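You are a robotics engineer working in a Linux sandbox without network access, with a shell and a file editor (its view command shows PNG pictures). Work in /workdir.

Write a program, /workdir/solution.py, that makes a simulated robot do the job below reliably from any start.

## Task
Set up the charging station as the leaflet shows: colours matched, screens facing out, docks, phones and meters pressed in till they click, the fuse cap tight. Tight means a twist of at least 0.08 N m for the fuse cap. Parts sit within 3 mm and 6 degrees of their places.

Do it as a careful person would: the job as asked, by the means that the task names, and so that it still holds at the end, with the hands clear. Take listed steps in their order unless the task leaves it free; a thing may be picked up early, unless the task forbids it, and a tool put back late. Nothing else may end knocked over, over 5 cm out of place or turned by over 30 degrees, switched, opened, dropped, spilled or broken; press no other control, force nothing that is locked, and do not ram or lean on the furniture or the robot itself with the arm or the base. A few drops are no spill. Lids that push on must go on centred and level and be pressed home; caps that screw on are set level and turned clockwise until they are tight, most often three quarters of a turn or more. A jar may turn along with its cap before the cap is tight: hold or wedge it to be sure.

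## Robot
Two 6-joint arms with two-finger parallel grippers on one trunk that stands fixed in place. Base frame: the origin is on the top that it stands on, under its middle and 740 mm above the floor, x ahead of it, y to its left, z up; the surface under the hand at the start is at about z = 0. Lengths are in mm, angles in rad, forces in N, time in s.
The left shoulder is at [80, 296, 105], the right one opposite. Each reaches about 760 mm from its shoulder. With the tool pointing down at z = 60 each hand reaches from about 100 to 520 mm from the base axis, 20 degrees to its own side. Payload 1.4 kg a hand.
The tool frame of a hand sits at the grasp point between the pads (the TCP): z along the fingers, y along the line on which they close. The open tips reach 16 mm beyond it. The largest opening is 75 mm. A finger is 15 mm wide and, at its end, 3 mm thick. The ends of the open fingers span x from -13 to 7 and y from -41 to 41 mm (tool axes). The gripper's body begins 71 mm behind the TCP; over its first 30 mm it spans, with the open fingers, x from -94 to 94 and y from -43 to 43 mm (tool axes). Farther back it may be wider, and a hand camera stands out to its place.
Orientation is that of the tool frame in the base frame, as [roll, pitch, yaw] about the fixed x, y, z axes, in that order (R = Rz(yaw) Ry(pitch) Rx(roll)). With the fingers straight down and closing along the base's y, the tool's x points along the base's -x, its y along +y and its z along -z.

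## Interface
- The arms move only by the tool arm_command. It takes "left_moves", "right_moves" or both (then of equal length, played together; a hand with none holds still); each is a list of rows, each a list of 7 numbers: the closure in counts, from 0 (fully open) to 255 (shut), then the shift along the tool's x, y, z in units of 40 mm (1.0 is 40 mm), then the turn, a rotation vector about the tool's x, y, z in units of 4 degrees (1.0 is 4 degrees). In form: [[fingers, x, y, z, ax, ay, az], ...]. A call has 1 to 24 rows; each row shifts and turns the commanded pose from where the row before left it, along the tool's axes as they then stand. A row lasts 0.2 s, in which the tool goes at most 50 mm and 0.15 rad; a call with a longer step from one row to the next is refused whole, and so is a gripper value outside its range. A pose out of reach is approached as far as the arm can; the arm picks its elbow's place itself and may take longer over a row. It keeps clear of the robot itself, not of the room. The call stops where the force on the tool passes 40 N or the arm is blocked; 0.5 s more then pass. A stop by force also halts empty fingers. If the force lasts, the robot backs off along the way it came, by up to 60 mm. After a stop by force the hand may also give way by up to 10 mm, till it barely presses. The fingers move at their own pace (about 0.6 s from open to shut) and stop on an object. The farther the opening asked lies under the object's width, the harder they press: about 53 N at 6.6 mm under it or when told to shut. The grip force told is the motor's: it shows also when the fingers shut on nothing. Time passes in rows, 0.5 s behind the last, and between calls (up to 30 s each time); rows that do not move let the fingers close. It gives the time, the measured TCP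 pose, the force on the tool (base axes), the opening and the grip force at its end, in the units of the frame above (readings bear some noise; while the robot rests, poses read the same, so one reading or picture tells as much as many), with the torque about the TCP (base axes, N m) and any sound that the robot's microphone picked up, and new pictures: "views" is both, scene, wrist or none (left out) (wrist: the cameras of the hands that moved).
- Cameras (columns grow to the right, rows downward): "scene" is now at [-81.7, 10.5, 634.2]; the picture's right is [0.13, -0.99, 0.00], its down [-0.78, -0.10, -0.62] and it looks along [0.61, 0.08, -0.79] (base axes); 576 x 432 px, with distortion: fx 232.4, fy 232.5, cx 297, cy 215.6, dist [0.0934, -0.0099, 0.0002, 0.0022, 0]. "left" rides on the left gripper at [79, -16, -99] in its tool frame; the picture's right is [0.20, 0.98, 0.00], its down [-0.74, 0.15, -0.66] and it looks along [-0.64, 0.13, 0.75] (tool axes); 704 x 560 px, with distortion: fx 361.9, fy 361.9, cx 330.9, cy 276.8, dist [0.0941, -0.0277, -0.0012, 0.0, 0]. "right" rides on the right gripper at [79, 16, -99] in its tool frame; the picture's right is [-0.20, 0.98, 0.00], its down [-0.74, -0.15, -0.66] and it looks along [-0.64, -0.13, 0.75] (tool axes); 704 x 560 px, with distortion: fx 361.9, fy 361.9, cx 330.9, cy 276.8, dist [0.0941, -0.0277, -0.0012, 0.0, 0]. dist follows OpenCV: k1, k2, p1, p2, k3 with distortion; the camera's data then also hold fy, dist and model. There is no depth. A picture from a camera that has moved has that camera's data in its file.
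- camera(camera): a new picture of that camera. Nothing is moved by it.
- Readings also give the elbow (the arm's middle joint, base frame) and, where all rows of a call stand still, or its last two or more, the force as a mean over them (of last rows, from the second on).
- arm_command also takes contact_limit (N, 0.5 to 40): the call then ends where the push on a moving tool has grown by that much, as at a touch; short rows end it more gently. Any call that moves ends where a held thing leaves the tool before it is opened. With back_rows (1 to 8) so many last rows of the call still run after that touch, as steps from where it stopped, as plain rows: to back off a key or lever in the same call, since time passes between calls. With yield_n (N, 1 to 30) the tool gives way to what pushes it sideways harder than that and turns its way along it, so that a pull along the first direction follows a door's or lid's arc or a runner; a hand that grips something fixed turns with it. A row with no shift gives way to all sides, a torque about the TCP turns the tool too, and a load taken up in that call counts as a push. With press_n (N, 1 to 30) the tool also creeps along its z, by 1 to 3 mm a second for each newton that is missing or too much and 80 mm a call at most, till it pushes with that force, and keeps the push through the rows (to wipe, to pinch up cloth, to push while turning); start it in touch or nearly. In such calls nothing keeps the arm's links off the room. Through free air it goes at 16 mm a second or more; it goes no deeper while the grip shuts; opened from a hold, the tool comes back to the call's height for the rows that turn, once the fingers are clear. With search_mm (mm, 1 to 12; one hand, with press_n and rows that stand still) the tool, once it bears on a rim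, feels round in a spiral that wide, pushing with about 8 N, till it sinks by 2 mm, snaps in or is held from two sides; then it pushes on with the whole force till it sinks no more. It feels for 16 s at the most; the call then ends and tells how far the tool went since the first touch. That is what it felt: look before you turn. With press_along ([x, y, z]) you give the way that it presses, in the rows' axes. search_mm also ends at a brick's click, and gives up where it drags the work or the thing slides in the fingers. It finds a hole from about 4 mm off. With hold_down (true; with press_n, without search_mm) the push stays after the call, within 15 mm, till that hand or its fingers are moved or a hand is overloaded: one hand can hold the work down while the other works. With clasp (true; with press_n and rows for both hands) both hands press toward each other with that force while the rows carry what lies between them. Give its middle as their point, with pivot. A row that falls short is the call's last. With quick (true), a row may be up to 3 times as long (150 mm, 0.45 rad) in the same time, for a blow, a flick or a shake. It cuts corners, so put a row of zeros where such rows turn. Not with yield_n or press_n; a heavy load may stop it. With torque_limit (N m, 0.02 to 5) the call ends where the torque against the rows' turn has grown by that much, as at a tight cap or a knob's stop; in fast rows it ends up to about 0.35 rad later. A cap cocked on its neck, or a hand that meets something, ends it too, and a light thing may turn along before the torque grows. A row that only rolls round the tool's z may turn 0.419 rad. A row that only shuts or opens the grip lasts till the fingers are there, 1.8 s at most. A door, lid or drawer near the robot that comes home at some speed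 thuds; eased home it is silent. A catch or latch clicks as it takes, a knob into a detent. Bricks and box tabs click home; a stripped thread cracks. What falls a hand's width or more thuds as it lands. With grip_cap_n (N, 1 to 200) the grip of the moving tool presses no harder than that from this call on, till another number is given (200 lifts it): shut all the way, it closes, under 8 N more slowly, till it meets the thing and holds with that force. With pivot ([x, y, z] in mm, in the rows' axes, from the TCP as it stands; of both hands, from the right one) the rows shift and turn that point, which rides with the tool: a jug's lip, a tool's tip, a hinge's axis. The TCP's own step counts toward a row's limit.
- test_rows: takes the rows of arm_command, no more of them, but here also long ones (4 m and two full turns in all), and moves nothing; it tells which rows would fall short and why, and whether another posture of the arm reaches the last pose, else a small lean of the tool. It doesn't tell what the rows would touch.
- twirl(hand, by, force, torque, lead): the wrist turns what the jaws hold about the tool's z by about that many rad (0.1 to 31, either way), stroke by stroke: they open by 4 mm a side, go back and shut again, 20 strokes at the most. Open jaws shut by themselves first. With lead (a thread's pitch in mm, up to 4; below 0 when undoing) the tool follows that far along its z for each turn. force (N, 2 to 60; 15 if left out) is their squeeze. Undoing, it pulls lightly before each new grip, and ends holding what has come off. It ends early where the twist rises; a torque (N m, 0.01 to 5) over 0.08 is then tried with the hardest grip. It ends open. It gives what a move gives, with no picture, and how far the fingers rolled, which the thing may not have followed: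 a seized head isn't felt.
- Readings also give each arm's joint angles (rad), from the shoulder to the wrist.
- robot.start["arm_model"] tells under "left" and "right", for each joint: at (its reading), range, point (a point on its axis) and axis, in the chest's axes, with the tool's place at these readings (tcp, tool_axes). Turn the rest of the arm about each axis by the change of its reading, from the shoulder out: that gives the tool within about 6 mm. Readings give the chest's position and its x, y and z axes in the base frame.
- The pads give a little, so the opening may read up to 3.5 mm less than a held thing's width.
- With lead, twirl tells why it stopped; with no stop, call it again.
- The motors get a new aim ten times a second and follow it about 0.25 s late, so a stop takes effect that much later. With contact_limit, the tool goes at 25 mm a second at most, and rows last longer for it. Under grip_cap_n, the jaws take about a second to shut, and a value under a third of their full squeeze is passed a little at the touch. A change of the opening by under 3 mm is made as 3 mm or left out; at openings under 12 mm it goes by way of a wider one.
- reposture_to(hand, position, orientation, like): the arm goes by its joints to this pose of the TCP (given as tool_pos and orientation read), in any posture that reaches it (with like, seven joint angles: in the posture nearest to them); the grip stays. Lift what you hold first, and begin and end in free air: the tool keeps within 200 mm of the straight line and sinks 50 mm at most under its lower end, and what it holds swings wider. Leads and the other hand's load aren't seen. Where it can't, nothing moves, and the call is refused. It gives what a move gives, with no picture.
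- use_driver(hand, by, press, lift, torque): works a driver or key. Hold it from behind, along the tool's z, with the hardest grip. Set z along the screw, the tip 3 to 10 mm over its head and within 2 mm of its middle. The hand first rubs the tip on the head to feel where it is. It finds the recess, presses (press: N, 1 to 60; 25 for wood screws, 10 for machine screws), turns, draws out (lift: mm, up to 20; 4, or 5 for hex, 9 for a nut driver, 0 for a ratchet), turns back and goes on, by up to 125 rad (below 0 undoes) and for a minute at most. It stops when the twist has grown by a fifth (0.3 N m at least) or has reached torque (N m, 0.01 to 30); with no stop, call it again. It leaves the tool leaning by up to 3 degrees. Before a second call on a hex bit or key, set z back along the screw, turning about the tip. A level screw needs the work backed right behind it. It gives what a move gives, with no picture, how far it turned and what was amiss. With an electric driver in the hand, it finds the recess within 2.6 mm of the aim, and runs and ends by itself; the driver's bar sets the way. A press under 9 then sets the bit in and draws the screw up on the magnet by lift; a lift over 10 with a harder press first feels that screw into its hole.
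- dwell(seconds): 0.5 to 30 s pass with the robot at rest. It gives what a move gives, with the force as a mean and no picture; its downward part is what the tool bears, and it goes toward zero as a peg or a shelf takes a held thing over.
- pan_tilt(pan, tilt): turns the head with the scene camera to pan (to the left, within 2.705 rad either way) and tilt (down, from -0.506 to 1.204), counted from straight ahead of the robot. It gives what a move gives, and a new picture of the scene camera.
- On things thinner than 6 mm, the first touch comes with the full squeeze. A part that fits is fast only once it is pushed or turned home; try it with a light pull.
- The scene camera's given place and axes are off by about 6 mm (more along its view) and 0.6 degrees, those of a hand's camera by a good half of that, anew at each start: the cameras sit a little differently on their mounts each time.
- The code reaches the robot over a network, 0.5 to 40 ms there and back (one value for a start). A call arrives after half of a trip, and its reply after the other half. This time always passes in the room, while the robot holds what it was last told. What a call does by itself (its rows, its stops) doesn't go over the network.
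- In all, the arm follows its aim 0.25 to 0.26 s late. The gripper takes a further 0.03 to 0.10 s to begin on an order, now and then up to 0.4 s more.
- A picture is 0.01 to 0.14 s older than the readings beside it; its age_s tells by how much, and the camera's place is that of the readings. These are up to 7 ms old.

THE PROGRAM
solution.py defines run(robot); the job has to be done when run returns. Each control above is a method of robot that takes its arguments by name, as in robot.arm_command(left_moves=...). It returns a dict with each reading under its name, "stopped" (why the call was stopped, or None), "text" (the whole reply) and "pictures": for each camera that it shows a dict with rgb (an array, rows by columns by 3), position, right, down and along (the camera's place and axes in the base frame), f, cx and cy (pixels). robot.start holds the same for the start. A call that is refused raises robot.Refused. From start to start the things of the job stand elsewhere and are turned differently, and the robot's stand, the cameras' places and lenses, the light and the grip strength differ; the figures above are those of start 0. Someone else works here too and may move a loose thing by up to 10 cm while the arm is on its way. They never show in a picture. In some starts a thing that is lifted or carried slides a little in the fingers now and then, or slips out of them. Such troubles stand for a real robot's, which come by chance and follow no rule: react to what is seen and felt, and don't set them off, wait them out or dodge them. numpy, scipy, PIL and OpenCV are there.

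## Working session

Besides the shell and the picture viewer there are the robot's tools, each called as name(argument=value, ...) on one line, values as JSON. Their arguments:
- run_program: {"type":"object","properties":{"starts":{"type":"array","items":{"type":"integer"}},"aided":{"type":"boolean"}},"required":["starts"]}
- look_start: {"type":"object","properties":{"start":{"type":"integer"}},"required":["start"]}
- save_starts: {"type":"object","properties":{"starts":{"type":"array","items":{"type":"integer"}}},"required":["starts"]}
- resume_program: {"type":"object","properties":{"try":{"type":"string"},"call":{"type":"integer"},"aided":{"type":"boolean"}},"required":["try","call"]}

Start 0 reads:
clock: 0.0
left_tool_pos: [388.4, 220.6, 150.0]
left_orientation: [-3.133, -0.007, 3.136]
left_contact_force: [0.4, 0.6, 0.2]
left_moment: [0.02, -0.06, 0.02]
left_finger_gap: 75.0
left_grip_force: 0.1
left_joint angles: [0.206, 0.447, 0.0, 1.176, 1.522, 1.562, 0.201]
left_elbow: [191.1, 271.8, 343.0]
right_tool_pos: [398.3, -294.6, 121.9]
right_orientation: [3.133, -0.021, 3.136]
right_contact_force: [-0.1, -0.2, -0.3]
right_moment: [0.0, -0.01, 0.03]
right_finger_gap: 75.0
right_grip_force: 0.0
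right_joint angles: [0.009, 0.452, 0.0, 1.283, 1.426, 1.56, 0.014]
right_elbow: [196.0, -299.0, 342.0]
chest position: [0.1, -0.0, 105.0]
chest axes: [[1.0, 0.0, 0.0], [0.0, 1.0, 0.0], [0.0, 0.0, 1.0]]
head pan, tilt: [0.133, 0.904]
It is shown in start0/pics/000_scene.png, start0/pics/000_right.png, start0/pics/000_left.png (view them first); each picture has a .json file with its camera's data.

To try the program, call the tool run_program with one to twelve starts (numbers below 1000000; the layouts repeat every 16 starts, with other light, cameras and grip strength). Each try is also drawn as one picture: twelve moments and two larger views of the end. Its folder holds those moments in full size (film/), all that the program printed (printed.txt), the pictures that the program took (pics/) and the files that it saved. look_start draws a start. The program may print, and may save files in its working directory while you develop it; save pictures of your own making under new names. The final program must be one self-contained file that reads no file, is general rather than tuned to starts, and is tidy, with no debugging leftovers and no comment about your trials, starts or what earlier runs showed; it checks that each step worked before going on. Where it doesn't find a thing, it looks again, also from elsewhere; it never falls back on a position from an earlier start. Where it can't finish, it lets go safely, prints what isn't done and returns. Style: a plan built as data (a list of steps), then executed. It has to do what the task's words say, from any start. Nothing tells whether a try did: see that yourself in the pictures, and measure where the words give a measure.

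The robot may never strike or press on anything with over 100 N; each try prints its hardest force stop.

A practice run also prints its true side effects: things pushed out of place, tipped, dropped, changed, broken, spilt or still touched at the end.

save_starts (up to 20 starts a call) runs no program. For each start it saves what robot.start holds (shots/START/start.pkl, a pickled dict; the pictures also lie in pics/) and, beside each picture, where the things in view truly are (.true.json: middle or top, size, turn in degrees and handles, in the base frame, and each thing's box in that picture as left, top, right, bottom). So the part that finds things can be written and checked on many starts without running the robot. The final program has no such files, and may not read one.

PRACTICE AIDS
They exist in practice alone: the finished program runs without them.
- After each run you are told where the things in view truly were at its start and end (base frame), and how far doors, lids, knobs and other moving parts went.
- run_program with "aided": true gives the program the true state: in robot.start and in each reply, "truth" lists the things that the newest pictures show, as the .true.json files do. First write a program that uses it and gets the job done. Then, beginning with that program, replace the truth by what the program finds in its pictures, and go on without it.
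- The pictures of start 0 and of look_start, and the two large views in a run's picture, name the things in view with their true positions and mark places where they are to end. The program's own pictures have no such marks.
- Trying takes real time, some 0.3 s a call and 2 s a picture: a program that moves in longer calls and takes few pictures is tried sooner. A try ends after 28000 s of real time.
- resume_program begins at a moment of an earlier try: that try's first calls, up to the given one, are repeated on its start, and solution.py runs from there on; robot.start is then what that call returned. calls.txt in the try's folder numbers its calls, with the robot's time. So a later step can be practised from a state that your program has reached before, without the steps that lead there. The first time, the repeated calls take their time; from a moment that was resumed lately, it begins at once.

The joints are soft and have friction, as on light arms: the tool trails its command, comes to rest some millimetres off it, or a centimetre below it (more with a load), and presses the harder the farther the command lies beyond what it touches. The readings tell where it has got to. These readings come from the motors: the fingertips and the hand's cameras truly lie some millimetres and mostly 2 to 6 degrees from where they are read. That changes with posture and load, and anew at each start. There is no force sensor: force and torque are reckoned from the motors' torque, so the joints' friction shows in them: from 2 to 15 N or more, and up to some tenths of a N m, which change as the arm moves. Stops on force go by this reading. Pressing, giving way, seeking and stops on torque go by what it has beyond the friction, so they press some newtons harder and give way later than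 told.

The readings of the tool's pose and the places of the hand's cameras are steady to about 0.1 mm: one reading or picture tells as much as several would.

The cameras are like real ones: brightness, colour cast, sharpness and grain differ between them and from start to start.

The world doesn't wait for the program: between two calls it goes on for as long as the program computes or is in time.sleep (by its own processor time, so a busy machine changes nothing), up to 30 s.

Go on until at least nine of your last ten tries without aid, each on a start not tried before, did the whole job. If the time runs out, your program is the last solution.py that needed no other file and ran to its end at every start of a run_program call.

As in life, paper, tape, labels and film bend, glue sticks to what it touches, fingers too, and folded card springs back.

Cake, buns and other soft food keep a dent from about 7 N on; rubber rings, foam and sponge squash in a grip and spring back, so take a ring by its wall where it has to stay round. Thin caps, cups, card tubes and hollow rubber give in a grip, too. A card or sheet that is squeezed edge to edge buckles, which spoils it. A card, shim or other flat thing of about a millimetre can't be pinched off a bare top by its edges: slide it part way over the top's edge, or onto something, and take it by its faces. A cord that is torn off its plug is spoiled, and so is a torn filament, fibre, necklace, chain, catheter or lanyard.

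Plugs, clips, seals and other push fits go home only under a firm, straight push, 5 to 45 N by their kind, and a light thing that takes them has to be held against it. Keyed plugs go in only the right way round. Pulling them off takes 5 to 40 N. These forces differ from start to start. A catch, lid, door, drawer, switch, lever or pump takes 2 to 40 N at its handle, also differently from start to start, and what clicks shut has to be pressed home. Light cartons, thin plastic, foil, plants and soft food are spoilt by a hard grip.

```bash
cd /workdir; ls -laR . | head -50; cat start0/pics/*.json; nproc; free -g; python3 -c "import cv2, numpy, scipy; print(cv2.__version__, numpy.__version__, scipy.__version__)"
```

```text
.:
total 16
drwxr-xr-x  4 agent agent 4096 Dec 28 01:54 .
drwxr-xr-x 22 root  root  4096 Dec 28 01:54 ..
drwxr-xr-x  2 agent agent 4096 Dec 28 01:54 pics
drwxr-xr-x  3 agent agent 4096 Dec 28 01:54 start0

./pics:
total 8
drwxr-xr-x 2 agent agent 4096 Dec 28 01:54 .
drwxr-xr-x 4 agent agent 4096 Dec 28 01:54 ..

./start0:
total 12
drwxr-xr-x 3 agent agent 4096 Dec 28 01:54 .
drwxr-xr-x 4 agent agent 4096 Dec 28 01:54 ..
drwxr-xr-x 2 agent agent 4096 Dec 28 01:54 pics

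./start0/pics:
total 1328
drwxr-xr-x 2 agent agent   4096 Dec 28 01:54 .
drwxr-xr-x 3 agent agent   4096 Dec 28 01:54 ..
-rw-r--r-- 1 agent agent    272 Jan  1  1970 000_left.json
-rw-r--r-- 1 agent agent 507293 Jan  1  1970 000_left.png
-rw-r--r-- 1 agent agent    273 Jan  1  1970 000_right.json
-rw-r--r-- 1 agent agent 421532 Jan  1  1970 000_right.png
-rw-r--r-- 1 agent agent    271 Jan  1  1970 000_scene.json
-rw-r--r-- 1 agent agent 408183 Jan  1  1970 000_scene.png
{"position": [310.7, 205.8, 249.4], "right": [-0.1975, 0.9803, -0.0076], "down": [0.7434, 0.1549, 0.6507], "along": [0.6389, 0.1229, -0.7593], "f": 361.9, "cx": 330.9, "cy": 276.8, "fy": 361.9, "dist": [0.0941, -0.0277, -0.0012, 0.0, 0], "model": "radial", "age_s": 0.021}{"position": [320.8, -279.2, 223.7], "right": [0.2083, 0.9781, 0.0041], "down": [0.7508, -0.1626, 0.6403], "along": [0.6269, -0.1303, -0.7682], "f": 361.9, "cx": 330.9, "cy": 276.8, "fy": 361.9, "dist": [0.0941, -0.0277, -0.0012, 0.0, 0], "model": "radial", "age_s": 0.032}{"position": [-81.7, 10.5, 634.2], "right": [0.1331, -0.9911, 0.0], "down": [-0.7784, -0.1045, -0.619], "along": [0.6135, 0.0824, -0.7854], "f": 232.4, "cx": 297.0, "cy": 215.6, "fy": 232.5, "dist": [0.0934, -0.0099, 0.0002, 0.0022, 0], "model": "radial", "age_s": 0.036}2
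               total        used        free      shared  buff/cache   available
Mem:               3           0           3           0           0           3
Swap:              0           0           0
4.12.0 2.3.5 1.16.1
```

View /workdir/start0/pics/000_scene.png

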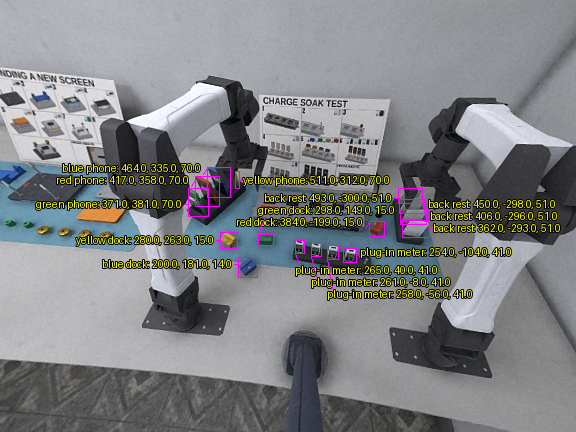

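View /workdir/start0/pics/000_right.png

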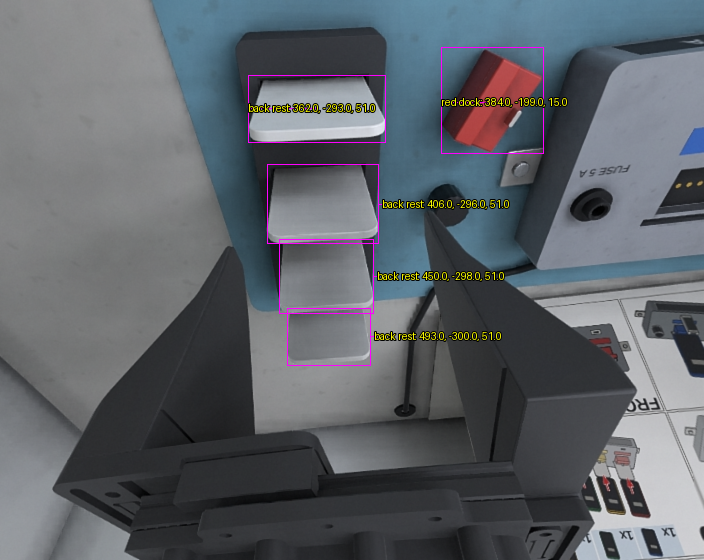

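View /workdir/start0/pics/000_left.png

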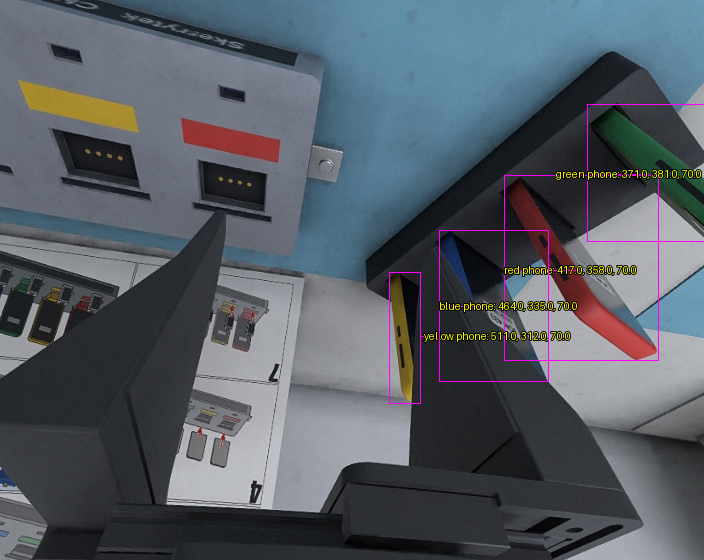

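save_starts(starts=[0,1,2,3,4,5,6,7,8,9,10,11,12,13,14,15])

```text
shots/0: start.pkl, pics/000_scene.true.json, pics/000_right.true.json, pics/000_left.true.json
shots/1: start.pkl, pics/000_scene.true.json, pics/000_right.true.json, pics/000_left.true.json
shots/2: start.pkl, pics/000_scene.true.json, pics/000_right.true.json, pics/000_left.true.json
shots/3: start.pkl, pics/000_scene.true.json, pics/000_right.true.json, pics/000_left.true.json
shots/4: start.pkl, pics/000_scene.true.json, pics/000_right.true.json, pics/000_left.true.json
shots/5: start.pkl, pics/000_scene.true.json, pics/000_right.true.json, pics/000_left.true.json
shots/6: start.pkl, pics/000_scene.true.json, pics/000_right.true.json, pics/000_left.true.json
shots/7: start.pkl, pics/000_scene.true.json, pics/000_right.true.json, pics/000_left.true.json
shots/8: start.pkl, pics/000_scene.true.json, pics/000_right.true.json, pics/000_left.true.json
shots/9: start.pkl, pics/000_scene.true.json, pics/000_right.true.json, pics/000_left.true.json
shots/10: start.pkl, pics/000_scene.true.json, pics/000_right.true.json, pics/000_left.true.json
shots/11: start.pkl, pics/000_scene.true.json, pics/000_right.true.json, pics/000_left.true.json
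shots/12: start.pkl, pics/000_scene.true.json, pics/000_right.true.json, pics/000_left.true.json
shots/13: start.pkl, pics/000_scene.true.json, pics/000_right.true.json, pics/000_left.true.json
shots/14: start.pkl, pics/000_scene.true.json, pics/000_right.true.json, pics/000_left.true.json
shots/15: start.pkl, pics/000_scene.true.json, pics/000_right.true.json, pics/000_left.true.json
```

```bash
cd /workdir; ls -la shots/0 shots/0/pics; for c in scene left right; do echo $c; cat shots/0/pics/000_$c.true.json; echo; done; python3 -c "
import pickle
d=pickle.load(open('shots/0/start.pkl','rb'))
for k,v in d.items():
    if k=='pictures':
        for c,p in v.items(): print(c,{a:(b if a!='rgb' else b.shape) for a,b in p.items()})
    else: print(k,repr(v))
"
```

```text
shots/0:
total 3056
drwxr-xr-x  3 agent agent    4096 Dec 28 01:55 .
drwxr-xr-x 18 agent agent    4096 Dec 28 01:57 ..
drwxr-xr-x  2 agent agent    4096 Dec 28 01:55 pics
-rw-r--r--  1 agent agent 3116989 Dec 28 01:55 start.pkl

shots/0/pics:
total 1376
drwxr-xr-x 2 agent agent   4096 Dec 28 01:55 .
drwxr-xr-x 3 agent agent   4096 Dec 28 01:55 ..
-rw-r--r-- 1 agent agent    272 Jan  1  1970 000_left.json
-rw-r--r-- 1 agent agent 527774 Jan  1  1970 000_left.png
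-rw-r--r-- 1 agent agent   2342 Jan  1  1970 000_left.true.json
-rw-r--r-- 1 agent agent    273 Jan  1  1970 000_right.json
-rw-r--r-- 1 agent agent 437542 Jan  1  1970 000_right.png
-rw-r--r-- 1 agent agent   2369 Jan  1  1970 000_right.true.json
-rw-r--r-- 1 agent agent    271 Jan  1  1970 000_scene.json
-rw-r--r-- 1 agent agent 405715 Jan  1  1970 000_scene.png
-rw-r--r-- 1 agent agent   2690 Jan  1  1970 000_scene.true.json
scene
{"time_s": 0.0, "things": [{"name": "back rest", "centre": [362.0, -293.0, 51.0], "size": [50.0, 4.0, 85.0], "yaw": -93.0, "tilt": 0, "foot_top_z": [8.0, 93.0], "box": [402, 220, 429, 237]}, {"name": "back rest", "centre": [406.0, -296.0, 51.0], "size": [50.0, 4.0, 85.0], "yaw": -93.0, "tilt": 0, "foot_top_z": [8.0, 93.0], "box": [400, 209, 426, 224]}, {"name": "back rest", "centre": [450.0, -298.0, 51.0], "size": [50.0, 4.0, 85.0], "yaw": -93.0, "tilt": 0, "foot_top_z": [8.0, 93.0], "box": [399, 199, 424, 213]}, {"name": "back rest", "centre": [493.0, -300.0, 51.0], "size": [50.0, 4.0, 85.0], "yaw": -93.0, "tilt": 0, "foot_top_z": [8.0, 93.0], "box": [398, 188, 422, 203]}, {"name": "red dock", "centre": [384.0, -199.0, 15.0], "size": [40.0, 28.0, 26.0], "yaw": -26.0, "tilt": 0, "foot_top_z": [2.0, 29.0], "box": [369, 221, 384, 236]}, {"name": "red phone", "centre": [417.0, 358.0, 70.0], "size": [58.0, 10.0, 124.0], "yaw": -116.0, "tilt": 0, "foot_top_z": [8.0, 132.0], "box": [195, 176, 219, 206]}, {"name": "plug-in meter", "centre": [265.0, 40.0, 41.0], "size": [24.0, 12.0, 62.0], "yaw": -94.0, "tilt": 0, "foot_top_z": [10.0, 72.0], "box": [295, 240, 304, 253]}, {"name": "yellow dock", "centre": [280.0, 263.0, 15.0], "size": [40.0, 28.0, 26.0], "yaw": 63.0, "tilt": 0, "foot_top_z": [2.0, 29.0], "box": [220, 232, 237, 248]}, {"name": "yellow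 phone", "centre": [511.0, 312.0, 70.0], "size": [58.0, 10.0, 124.0], "yaw": -116.0, "tilt": 0, "foot_top_z": [8.0, 132.0], "box": [235, 171, 239, 188]}, {"name": "plug-in meter", "centre": [261.0, -8.0, 41.0], "size": [24.0, 12.0, 62.0], "yaw": -94.0, "tilt": 0, "foot_top_z": [10.0, 72.0], "box": [311, 243, 321, 256]}, {"name": "green dock", "centre": [298.0, 149.0, 15.0], "size": [40.0, 28.0, 26.0], "yaw": -87.0, "tilt": 0, "foot_top_z": [2.0, 29.0], "box": [258, 234, 273, 245]}, {"name": "green phone", "centre": [371.0, 381.0, 70.0], "size": [58.0, 10.0, 124.0], "yaw": -116.0, "tilt": 0, "foot_top_z": [8.0, 132.0], "box": [188, 188, 208, 216]}, {"name": "plug-in meter", "centre": [258.0, -56.0, 41.0], "size": [24.0, 12.0, 62.0], "yaw": -94.0, "tilt": 0, "foot_top_z": [10.0, 72.0], "box": [327, 245, 338, 259]}, {"name": "blue dock", "centre": [200.0, 181.0, 14.0], "size": [40.0, 28.0, 26.0], "yaw": 139.0, "tilt": 3, "foot_top_z": [0.0, 29.0], "box": [238, 257, 257, 277]}, {"name": "blue phone", "centre": [464.0, 335.0, 70.0], "size": [58.0, 10.0, 124.0], "yaw": -116.0, "tilt": 0, "foot_top_z": [8.0, 132.0], "box": [207, 167, 230, 197]}, {"name": "plug-in meter", "centre": [254.0, -104.0, 41.0], "size": [24.0, 12.0, 62.0], "yaw": -94.0, "tilt": 0, "foot_top_z": [10.0, 72.0], "box": [343, 248, 356, 262]}]}
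left
{"time_s": 0.0, "things": [{"name": "back rest", "centre": [362.0, -293.0, 51.0], "size": [50.0, 4.0, 85.0], "yaw": -93.0, "tilt": 0, "foot_top_z": [8.0, 93.0]}, {"name": "back rest", "centre": [406.0, -296.0, 51.0], "size": [50.0, 4.0, 85.0], "yaw": -93.0, "tilt": 0, "foot_top_z": [8.0, 93.0]}, {"name": "back rest", "centre": [450.0, -298.0, 51.0], "size": [50.0, 4.0, 85.0], "yaw": -93.0, "tilt": 0, "foot_top_z": [8.0, 93.0]}, {"name": "back rest", "centre": [493.0, -300.0, 51.0], "size": [50.0, 4.0, 85.0], "yaw": -93.0, "tilt": 0, "foot_top_z": [8.0, 93.0]}, {"name": "red dock", "centre": [384.0, -199.0, 15.0], "size": [40.0, 28.0, 26.0], "yaw": -26.0, "tilt": 0, "foot_top_z": [2.0, 29.0]}, {"name": "red phone", "centre": [417.0, 358.0, 70.0], "size": [58.0, 10.0, 124.0], "yaw": -116.0, "tilt": 0, "foot_top_z": [8.0, 132.0], "box": [504, 175, 658, 360]}, {"name": "plug-in meter", "centre": [265.0, 40.0, 41.0], "size": [24.0, 12.0, 62.0], "yaw": -94.0, "tilt": 0, "foot_top_z": [10.0, 72.0]}, {"name": "yellow dock", "centre": [280.0, 263.0, 15.0], "size": [40.0, 28.0, 26.0], "yaw": 63.0, "tilt": 0, "foot_top_z": [2.0, 29.0]}, {"name": "yellow phone", "centre": [511.0, 312.0, 70.0], "size": [58.0, 10.0, 124.0], "yaw": -116.0, "tilt": 0, "foot_top_z": [8.0, 132.0], "box": [389, 272, 420, 403]}, {"name": "plug-in meter", "centre": [261.0, -8.0, 41.0], "size": [24.0, 12.0, 62.0], "yaw": -94.0, "tilt": 0, "foot_top_z": [10.0, 72.0]}, {"name": "green dock", "centre": [298.0, 149.0, 15.0], "size": [40.0, 28.0, 26.0], "yaw": -87.0, "tilt": 0, "foot_top_z": [2.0, 29.0]}, {"name": "green phone", "centre": [371.0, 381.0, 70.0], "size": [58.0, 10.0, 124.0], "yaw": -116.0, "tilt": 0, "foot_top_z": [8.0, 132.0], "box": [587, 104, 709, 241]}, {"name": "plug-in meter", "centre": [258.0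, -56.0, 41.0], "size": [24.0, 12.0, 62.0], "yaw": -94.0, "tilt": 0, "foot_top_z": [10.0, 72.0]}, {"name": "blue dock", "centre": [200.0, 181.0, 14.0], "size": [40.0, 28.0, 26.0], "yaw": 139.0, "tilt": 3, "foot_top_z": [0.0, 29.0]}, {"name": "blue phone", "centre": [464.0, 335.0, 70.0], "size": [58.0, 10.0, 124.0], "yaw": -116.0, "tilt": 0, "foot_top_z": [8.0, 132.0], "box": [439, 230, 548, 381]}, {"name": "plug-in meter", "centre": [254.0, -104.0, 41.0], "size": [24.0, 12.0, 62.0], "yaw": -94.0, "tilt": 0, "foot_top_z": [10.0, 72.0]}]}
right
{"time_s": 0.0, "things": [{"name": "back rest", "centre": [362.0, -293.0, 51.0], "size": [50.0, 4.0, 85.0], "yaw": -93.0, "tilt": 0, "foot_top_z": [8.0, 93.0], "box": [248, 75, 385, 142]}, {"name": "back rest", "centre": [406.0, -296.0, 51.0], "size": [50.0, 4.0, 85.0], "yaw": -93.0, "tilt": 0, "foot_top_z": [8.0, 93.0], "box": [267, 164, 378, 243]}, {"name": "back rest", "centre": [450.0, -298.0, 51.0], "size": [50.0, 4.0, 85.0], "yaw": -93.0, "tilt": 0, "foot_top_z": [8.0, 93.0], "box": [279, 239, 373, 313]}, {"name": "back rest", "centre": [493.0, -300.0, 51.0], "size": [50.0, 4.0, 85.0], "yaw": -93.0, "tilt": 0, "foot_top_z": [8.0, 93.0], "box": [287, 308, 370, 365]}, {"name": "red dock", "centre": [384.0, -199.0, 15.0], "size": [40.0, 28.0, 26.0], "yaw": -26.0, "tilt": 0, "foot_top_z": [2.0, 29.0], "box": [441, 47, 543, 153]}, {"name": "red phone", "centre": [417.0, 358.0, 70.0], "size": [58.0, 10.0, 124.0], "yaw": -116.0, "tilt": 0, "foot_top_z": [8.0, 132.0]}, {"name": "plug-in meter", "centre": [265.0, 40.0, 41.0], "size": [24.0, 12.0, 62.0], "yaw": -94.0, "tilt": 0, "foot_top_z": [10.0, 72.0]}, {"name": "yellow dock", "centre": [280.0, 263.0, 15.0], "size": [40.0, 28.0, 26.0], "yaw": 63.0, "tilt": 0, "foot_top_z": [2.0, 29.0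]}, {"name": "yellow phone", "centre": [511.0, 312.0, 70.0], "size": [58.0, 10.0, 124.0], "yaw": -116.0, "tilt": 0, "foot_top_z": [8.0, 132.0]}, {"name": "plug-in meter", "centre": [261.0, -8.0, 41.0], "size": [24.0, 12.0, 62.0], "yaw": -94.0, "tilt": 0, "foot_top_z": [10.0, 72.0]}, {"name": "green dock", "centre": [298.0, 149.0, 15.0], "size": [40.0, 28.0, 26.0], "yaw": -87.0, "tilt": 0, "foot_top_z": [2.0, 29.0]}, {"name": "green phone", "centre": [371.0, 381.0, 70.0], "size": [58.0, 10.0, 124.0], "yaw": -116.0, "tilt": 0, "foot_top_z": [8.0, 132.0]}, {"name": "plug-in meter", "centre": [258.0, -56.0, 41.0], "size": [24.0, 12.0, 62.0], "yaw": -94.0, "tilt": 0, "foot_top_z": [10.0, 72.0]}, {"name": "blue dock", "centre": [200.0, 181.0, 14.0], "size": [40.0, 28.0, 26.0], "yaw": 139.0, "tilt": 3, "foot_top_z": [0.0, 29.0]}, {"name": "blue phone", "centre": [464.0, 335.0, 70.0], "size": [58.0, 10.0, 124.0], "yaw": -116.0, "tilt": 0, "foot_top_z": [8.0, 132.0]}, {"name": "plug-in meter", "centre": [254.0, -104.0, 41.0], "size": [24.0, 12.0, 62.0], "yaw": -94.0, "tilt": 0, "foot_top_z": [10.0, 72.0]}]}
stopped None
text 'clock: 0.0\nleft_tool_pos: [388.4, 220.6, 150.0]\nleft_orientation: [-3.133, -0.007, 3.136]\nleft_contact_force: [0.4, 0.6, 0.2]\nleft_moment: [0.02, -0.06, 0.02]\nleft_finger_gap: 75.0\nleft_grip_force: 0.1\nleft_joint angles: [0.206, 0.447, 0.0, 1.176, 1.522, 1.562, 0.201]\nleft_elbow: [191.1, 271.8, 343.0]\nright_tool_pos: [398.3, -294.6, 121.9]\nright_orientation: [3.133, -0.021, 3.136]\nright_contact_force: [-0.1, -0.2, -0.3]\nright_moment: [0.0, -0.01, 0.03]\nright_finger_gap: 75.0\nright_grip_force: 0.0\nright_joint angles: [0.009, 0.452, 0.0, 1.283, 1.426, 1.56, 0.014]\nright_elbow: [196.0, -299.0, 342.0]\nchest position: [0.1, -0.0, 105.0]\nchest axes: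 [[1.0, 0.0, 0.0], [0.0, 1.0, 0.0], [0.0, 0.0, 1.0]]\nhead pan, tilt: [0.133, 0.904]'
clock 0.0
left_tool_pos [388.4, 220.6, 150.0]
left_orientation [-3.133, -0.007, 3.136]
left_contact_force [0.4, 0.6, 0.2]
left_moment [0.02, -0.06, 0.02]
left_finger_gap 75.0
left_grip_force 0.1
left_joint angles [0.206, 0.447, 0.0, 1.176, 1.522, 1.562, 0.201]
left_elbow [191.1, 271.8, 343.0]
right_tool_pos [398.3, -294.6, 121.9]
right_orientation [3.133, -0.021, 3.136]
right_contact_force [-0.1, -0.2, -0.3]
right_moment [0.0, -0.01, 0.03]
right_finger_gap 75.0
right_grip_force 0.0
right_joint angles [0.009, 0.452, 0.0, 1.283, 1.426, 1.56, 0.014]
right_elbow [196.0, -299.0, 342.0]
chest position [0.1, -0.0, 105.0]
chest axes [[1.0, 0.0, 0.0], [0.0, 1.0, 0.0], [0.0, 0.0, 1.0]]
head pan, tilt [0.133, 0.904]
scene {'position': array([-81.7,  10.5, 634.2]), 'right': array([ 0.1331, -0.9911,  0.    ]), 'down': array([-0.7784, -0.1045, -0.619 ]), 'along': array([ 0.6135,  0.0824, -0.7854]), 'f': 232.4, 'cx': 297.0, 'cy': 215.6, 'fy': 232.5, 'dist': array([ 0.0934, -0.0099,  0.0002,  0.0022,  0.    ]), 'model': 'radial', 'age_s': 0.036, 'rgb': (432, 576, 3)}
right {'position': array([ 320.8, -279.2,  223.7]), 'right': array([0.2083, 0.9781, 0.0041]), 'down': array([ 0.7508, -0.1626,  0.6403]), 'along': array([ 0.6269, -0.1303, -0.7682]), 'f': 361.9, 'cx': 330.9, 'cy': 276.8, 'fy': 361.9, 'dist': array([ 0.0941, -0.0277, -0.0012,  0.    ,  0.    ]), 'model': 'radial', 'age_s': 0.032, 'rgb': (560, 704, 3)}
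left {'position': array([310.7, 205.8, 249.4]), 'right': array([-0.1975,  0.9803, -0.0076]), 'down': array([0.7434, 0.1549, 0.6507]), 'along': array([ 0.6389,  0.1229, -0.7593]), 'f': 361.9, 'cx': 330.9, 'cy': 276.8, 'fy': 361.9, 'dist': array([ 0.0941, -0.0277, -0.0012,  0.    ,  0.    ]), 'model': 'radial', 'age_s': 0.021, 'rgb': (560, 704, 3)}
arm_model {'left': {'at': [0.20682, 0.4475, 0.0, 1.17635, 1.52245, 1.56155, 0.20124], 'range': [[-2.58309, 3.01942], [-1.53589, 2.05949], [0.0, 0.0], [0.03491, 3.05433], [-1.53589, 1.53589], [0.03491, 3.10669], [-2.05949, 2.05949]], 'point': [[60.0, 300.0, -40.9], [79.6, 295.9, 0.0], [79.6, 295.9, 0.0], [191.4, 272.4, 238.0], [433.9, 221.5, 285.0], [472.2, 213.5, 210.8], [433.4, 221.3, 175.7]], 'axis': [[0.0, 0.0, -1.0], [0.2053, 0.9787, 0.0], [0.0, 0.0, 0.0], [0.2053, 0.9787, 0.0], [0.2053, 0.9787, 0.0], [0.9787, -0.2053, -0.0047], [0.0065, 0.008, 0.9999]], 'slides': [False, False, False, False, False, False, False], 'tcp': [388.5, 220.5, 45.0], 'tool_axes': [[-1.0, 0.0055, 0.0065], [0.0055, 1.0, -0.0081], [-0.0065, -0.008, -0.9999]]}, 'right': {'at': [0.00925, 0.45291, 0.0, 1.28352, 1.42524, 1.56102, 0.01449], 'range': [[-2.58309, 3.01942], [-1.53589, 2.05949], [0.0, 0.0], [0.03491, 3.05433], [-1.53589, 1.53589], [0.03491, 3.10669], [-2.05949, 2.05949]], 'point': [[60.0, -300.0, -40.9], [80.0, -299.8, 0.0], [80.0, -299.8, 0.0], [195.5, -298.7, 237.4], [447.0, -296.4, 256.2], [485.0, -296.0, 181.4], [444.8, -296.1, 146.9]], 'axis': [[0.0, 0.0, 1.0], [-0.0093, 1.0, 0.0], [0.0, 0.0, 0.0], [-0.0093, 1.0, 0.0], [-0.0093, 1.0, 0.0], [-0.9998, -0.0093, 0.0201], [-0.0202, 0.0095, -0.9998]], 'slides': [False, False, False, False, False, False, False], 'tcp': [398.2, -294.6, 16.8], 'tool_axes': [[-0.9998, 0.0052, 0.0203], [0.0053, 0.9999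, 0.0094], [-0.0202, 0.0095, -0.9998]]}}
```

```bash
cd /workdir; mkdir -p v; cat > mont.py <<'E'
import sys,cv2,numpy as np
def mont(files,cols,out,scale=1.0):
    ims=[cv2.imread(f) if isinstance(f,str) else f for f in files]
    ims=[cv2.resize(i,None,fx=scale,fy=scale,interpolation=cv2.INTER_AREA if scale<1 else cv2.INTER_CUBIC) for i in ims]
    h=max(i.shape[0] for i in ims);w=max(i.shape[1] for i in ims)
    rows=(len(ims)+cols-1)//cols
    M=np.zeros((rows*h,cols*w,3),np.uint8)
    for k,i in enumerate(ims):
        M[k//cols*h:k//cols*h+i.shape[0],k%cols*w:k%cols*w+i.shape[1]]=i
    cv2.imwrite(out,M)
if __name__=='__main__':
    mont(sys.argv[4:],int(sys.argv[2]),sys.argv[1],float(sys.argv[3]))
E
python3 - <<'E'
import cv2
from mont import mont
ims=[cv2.imread(f'shots/{i}/pics/000_scene.png')[60:330,120:500] for i in range(16)]
mont(ims[:8],2,'v/a.png',2);mont(ims[8:],2,'v/b.png',2)
E
```

```text
(no output)
```

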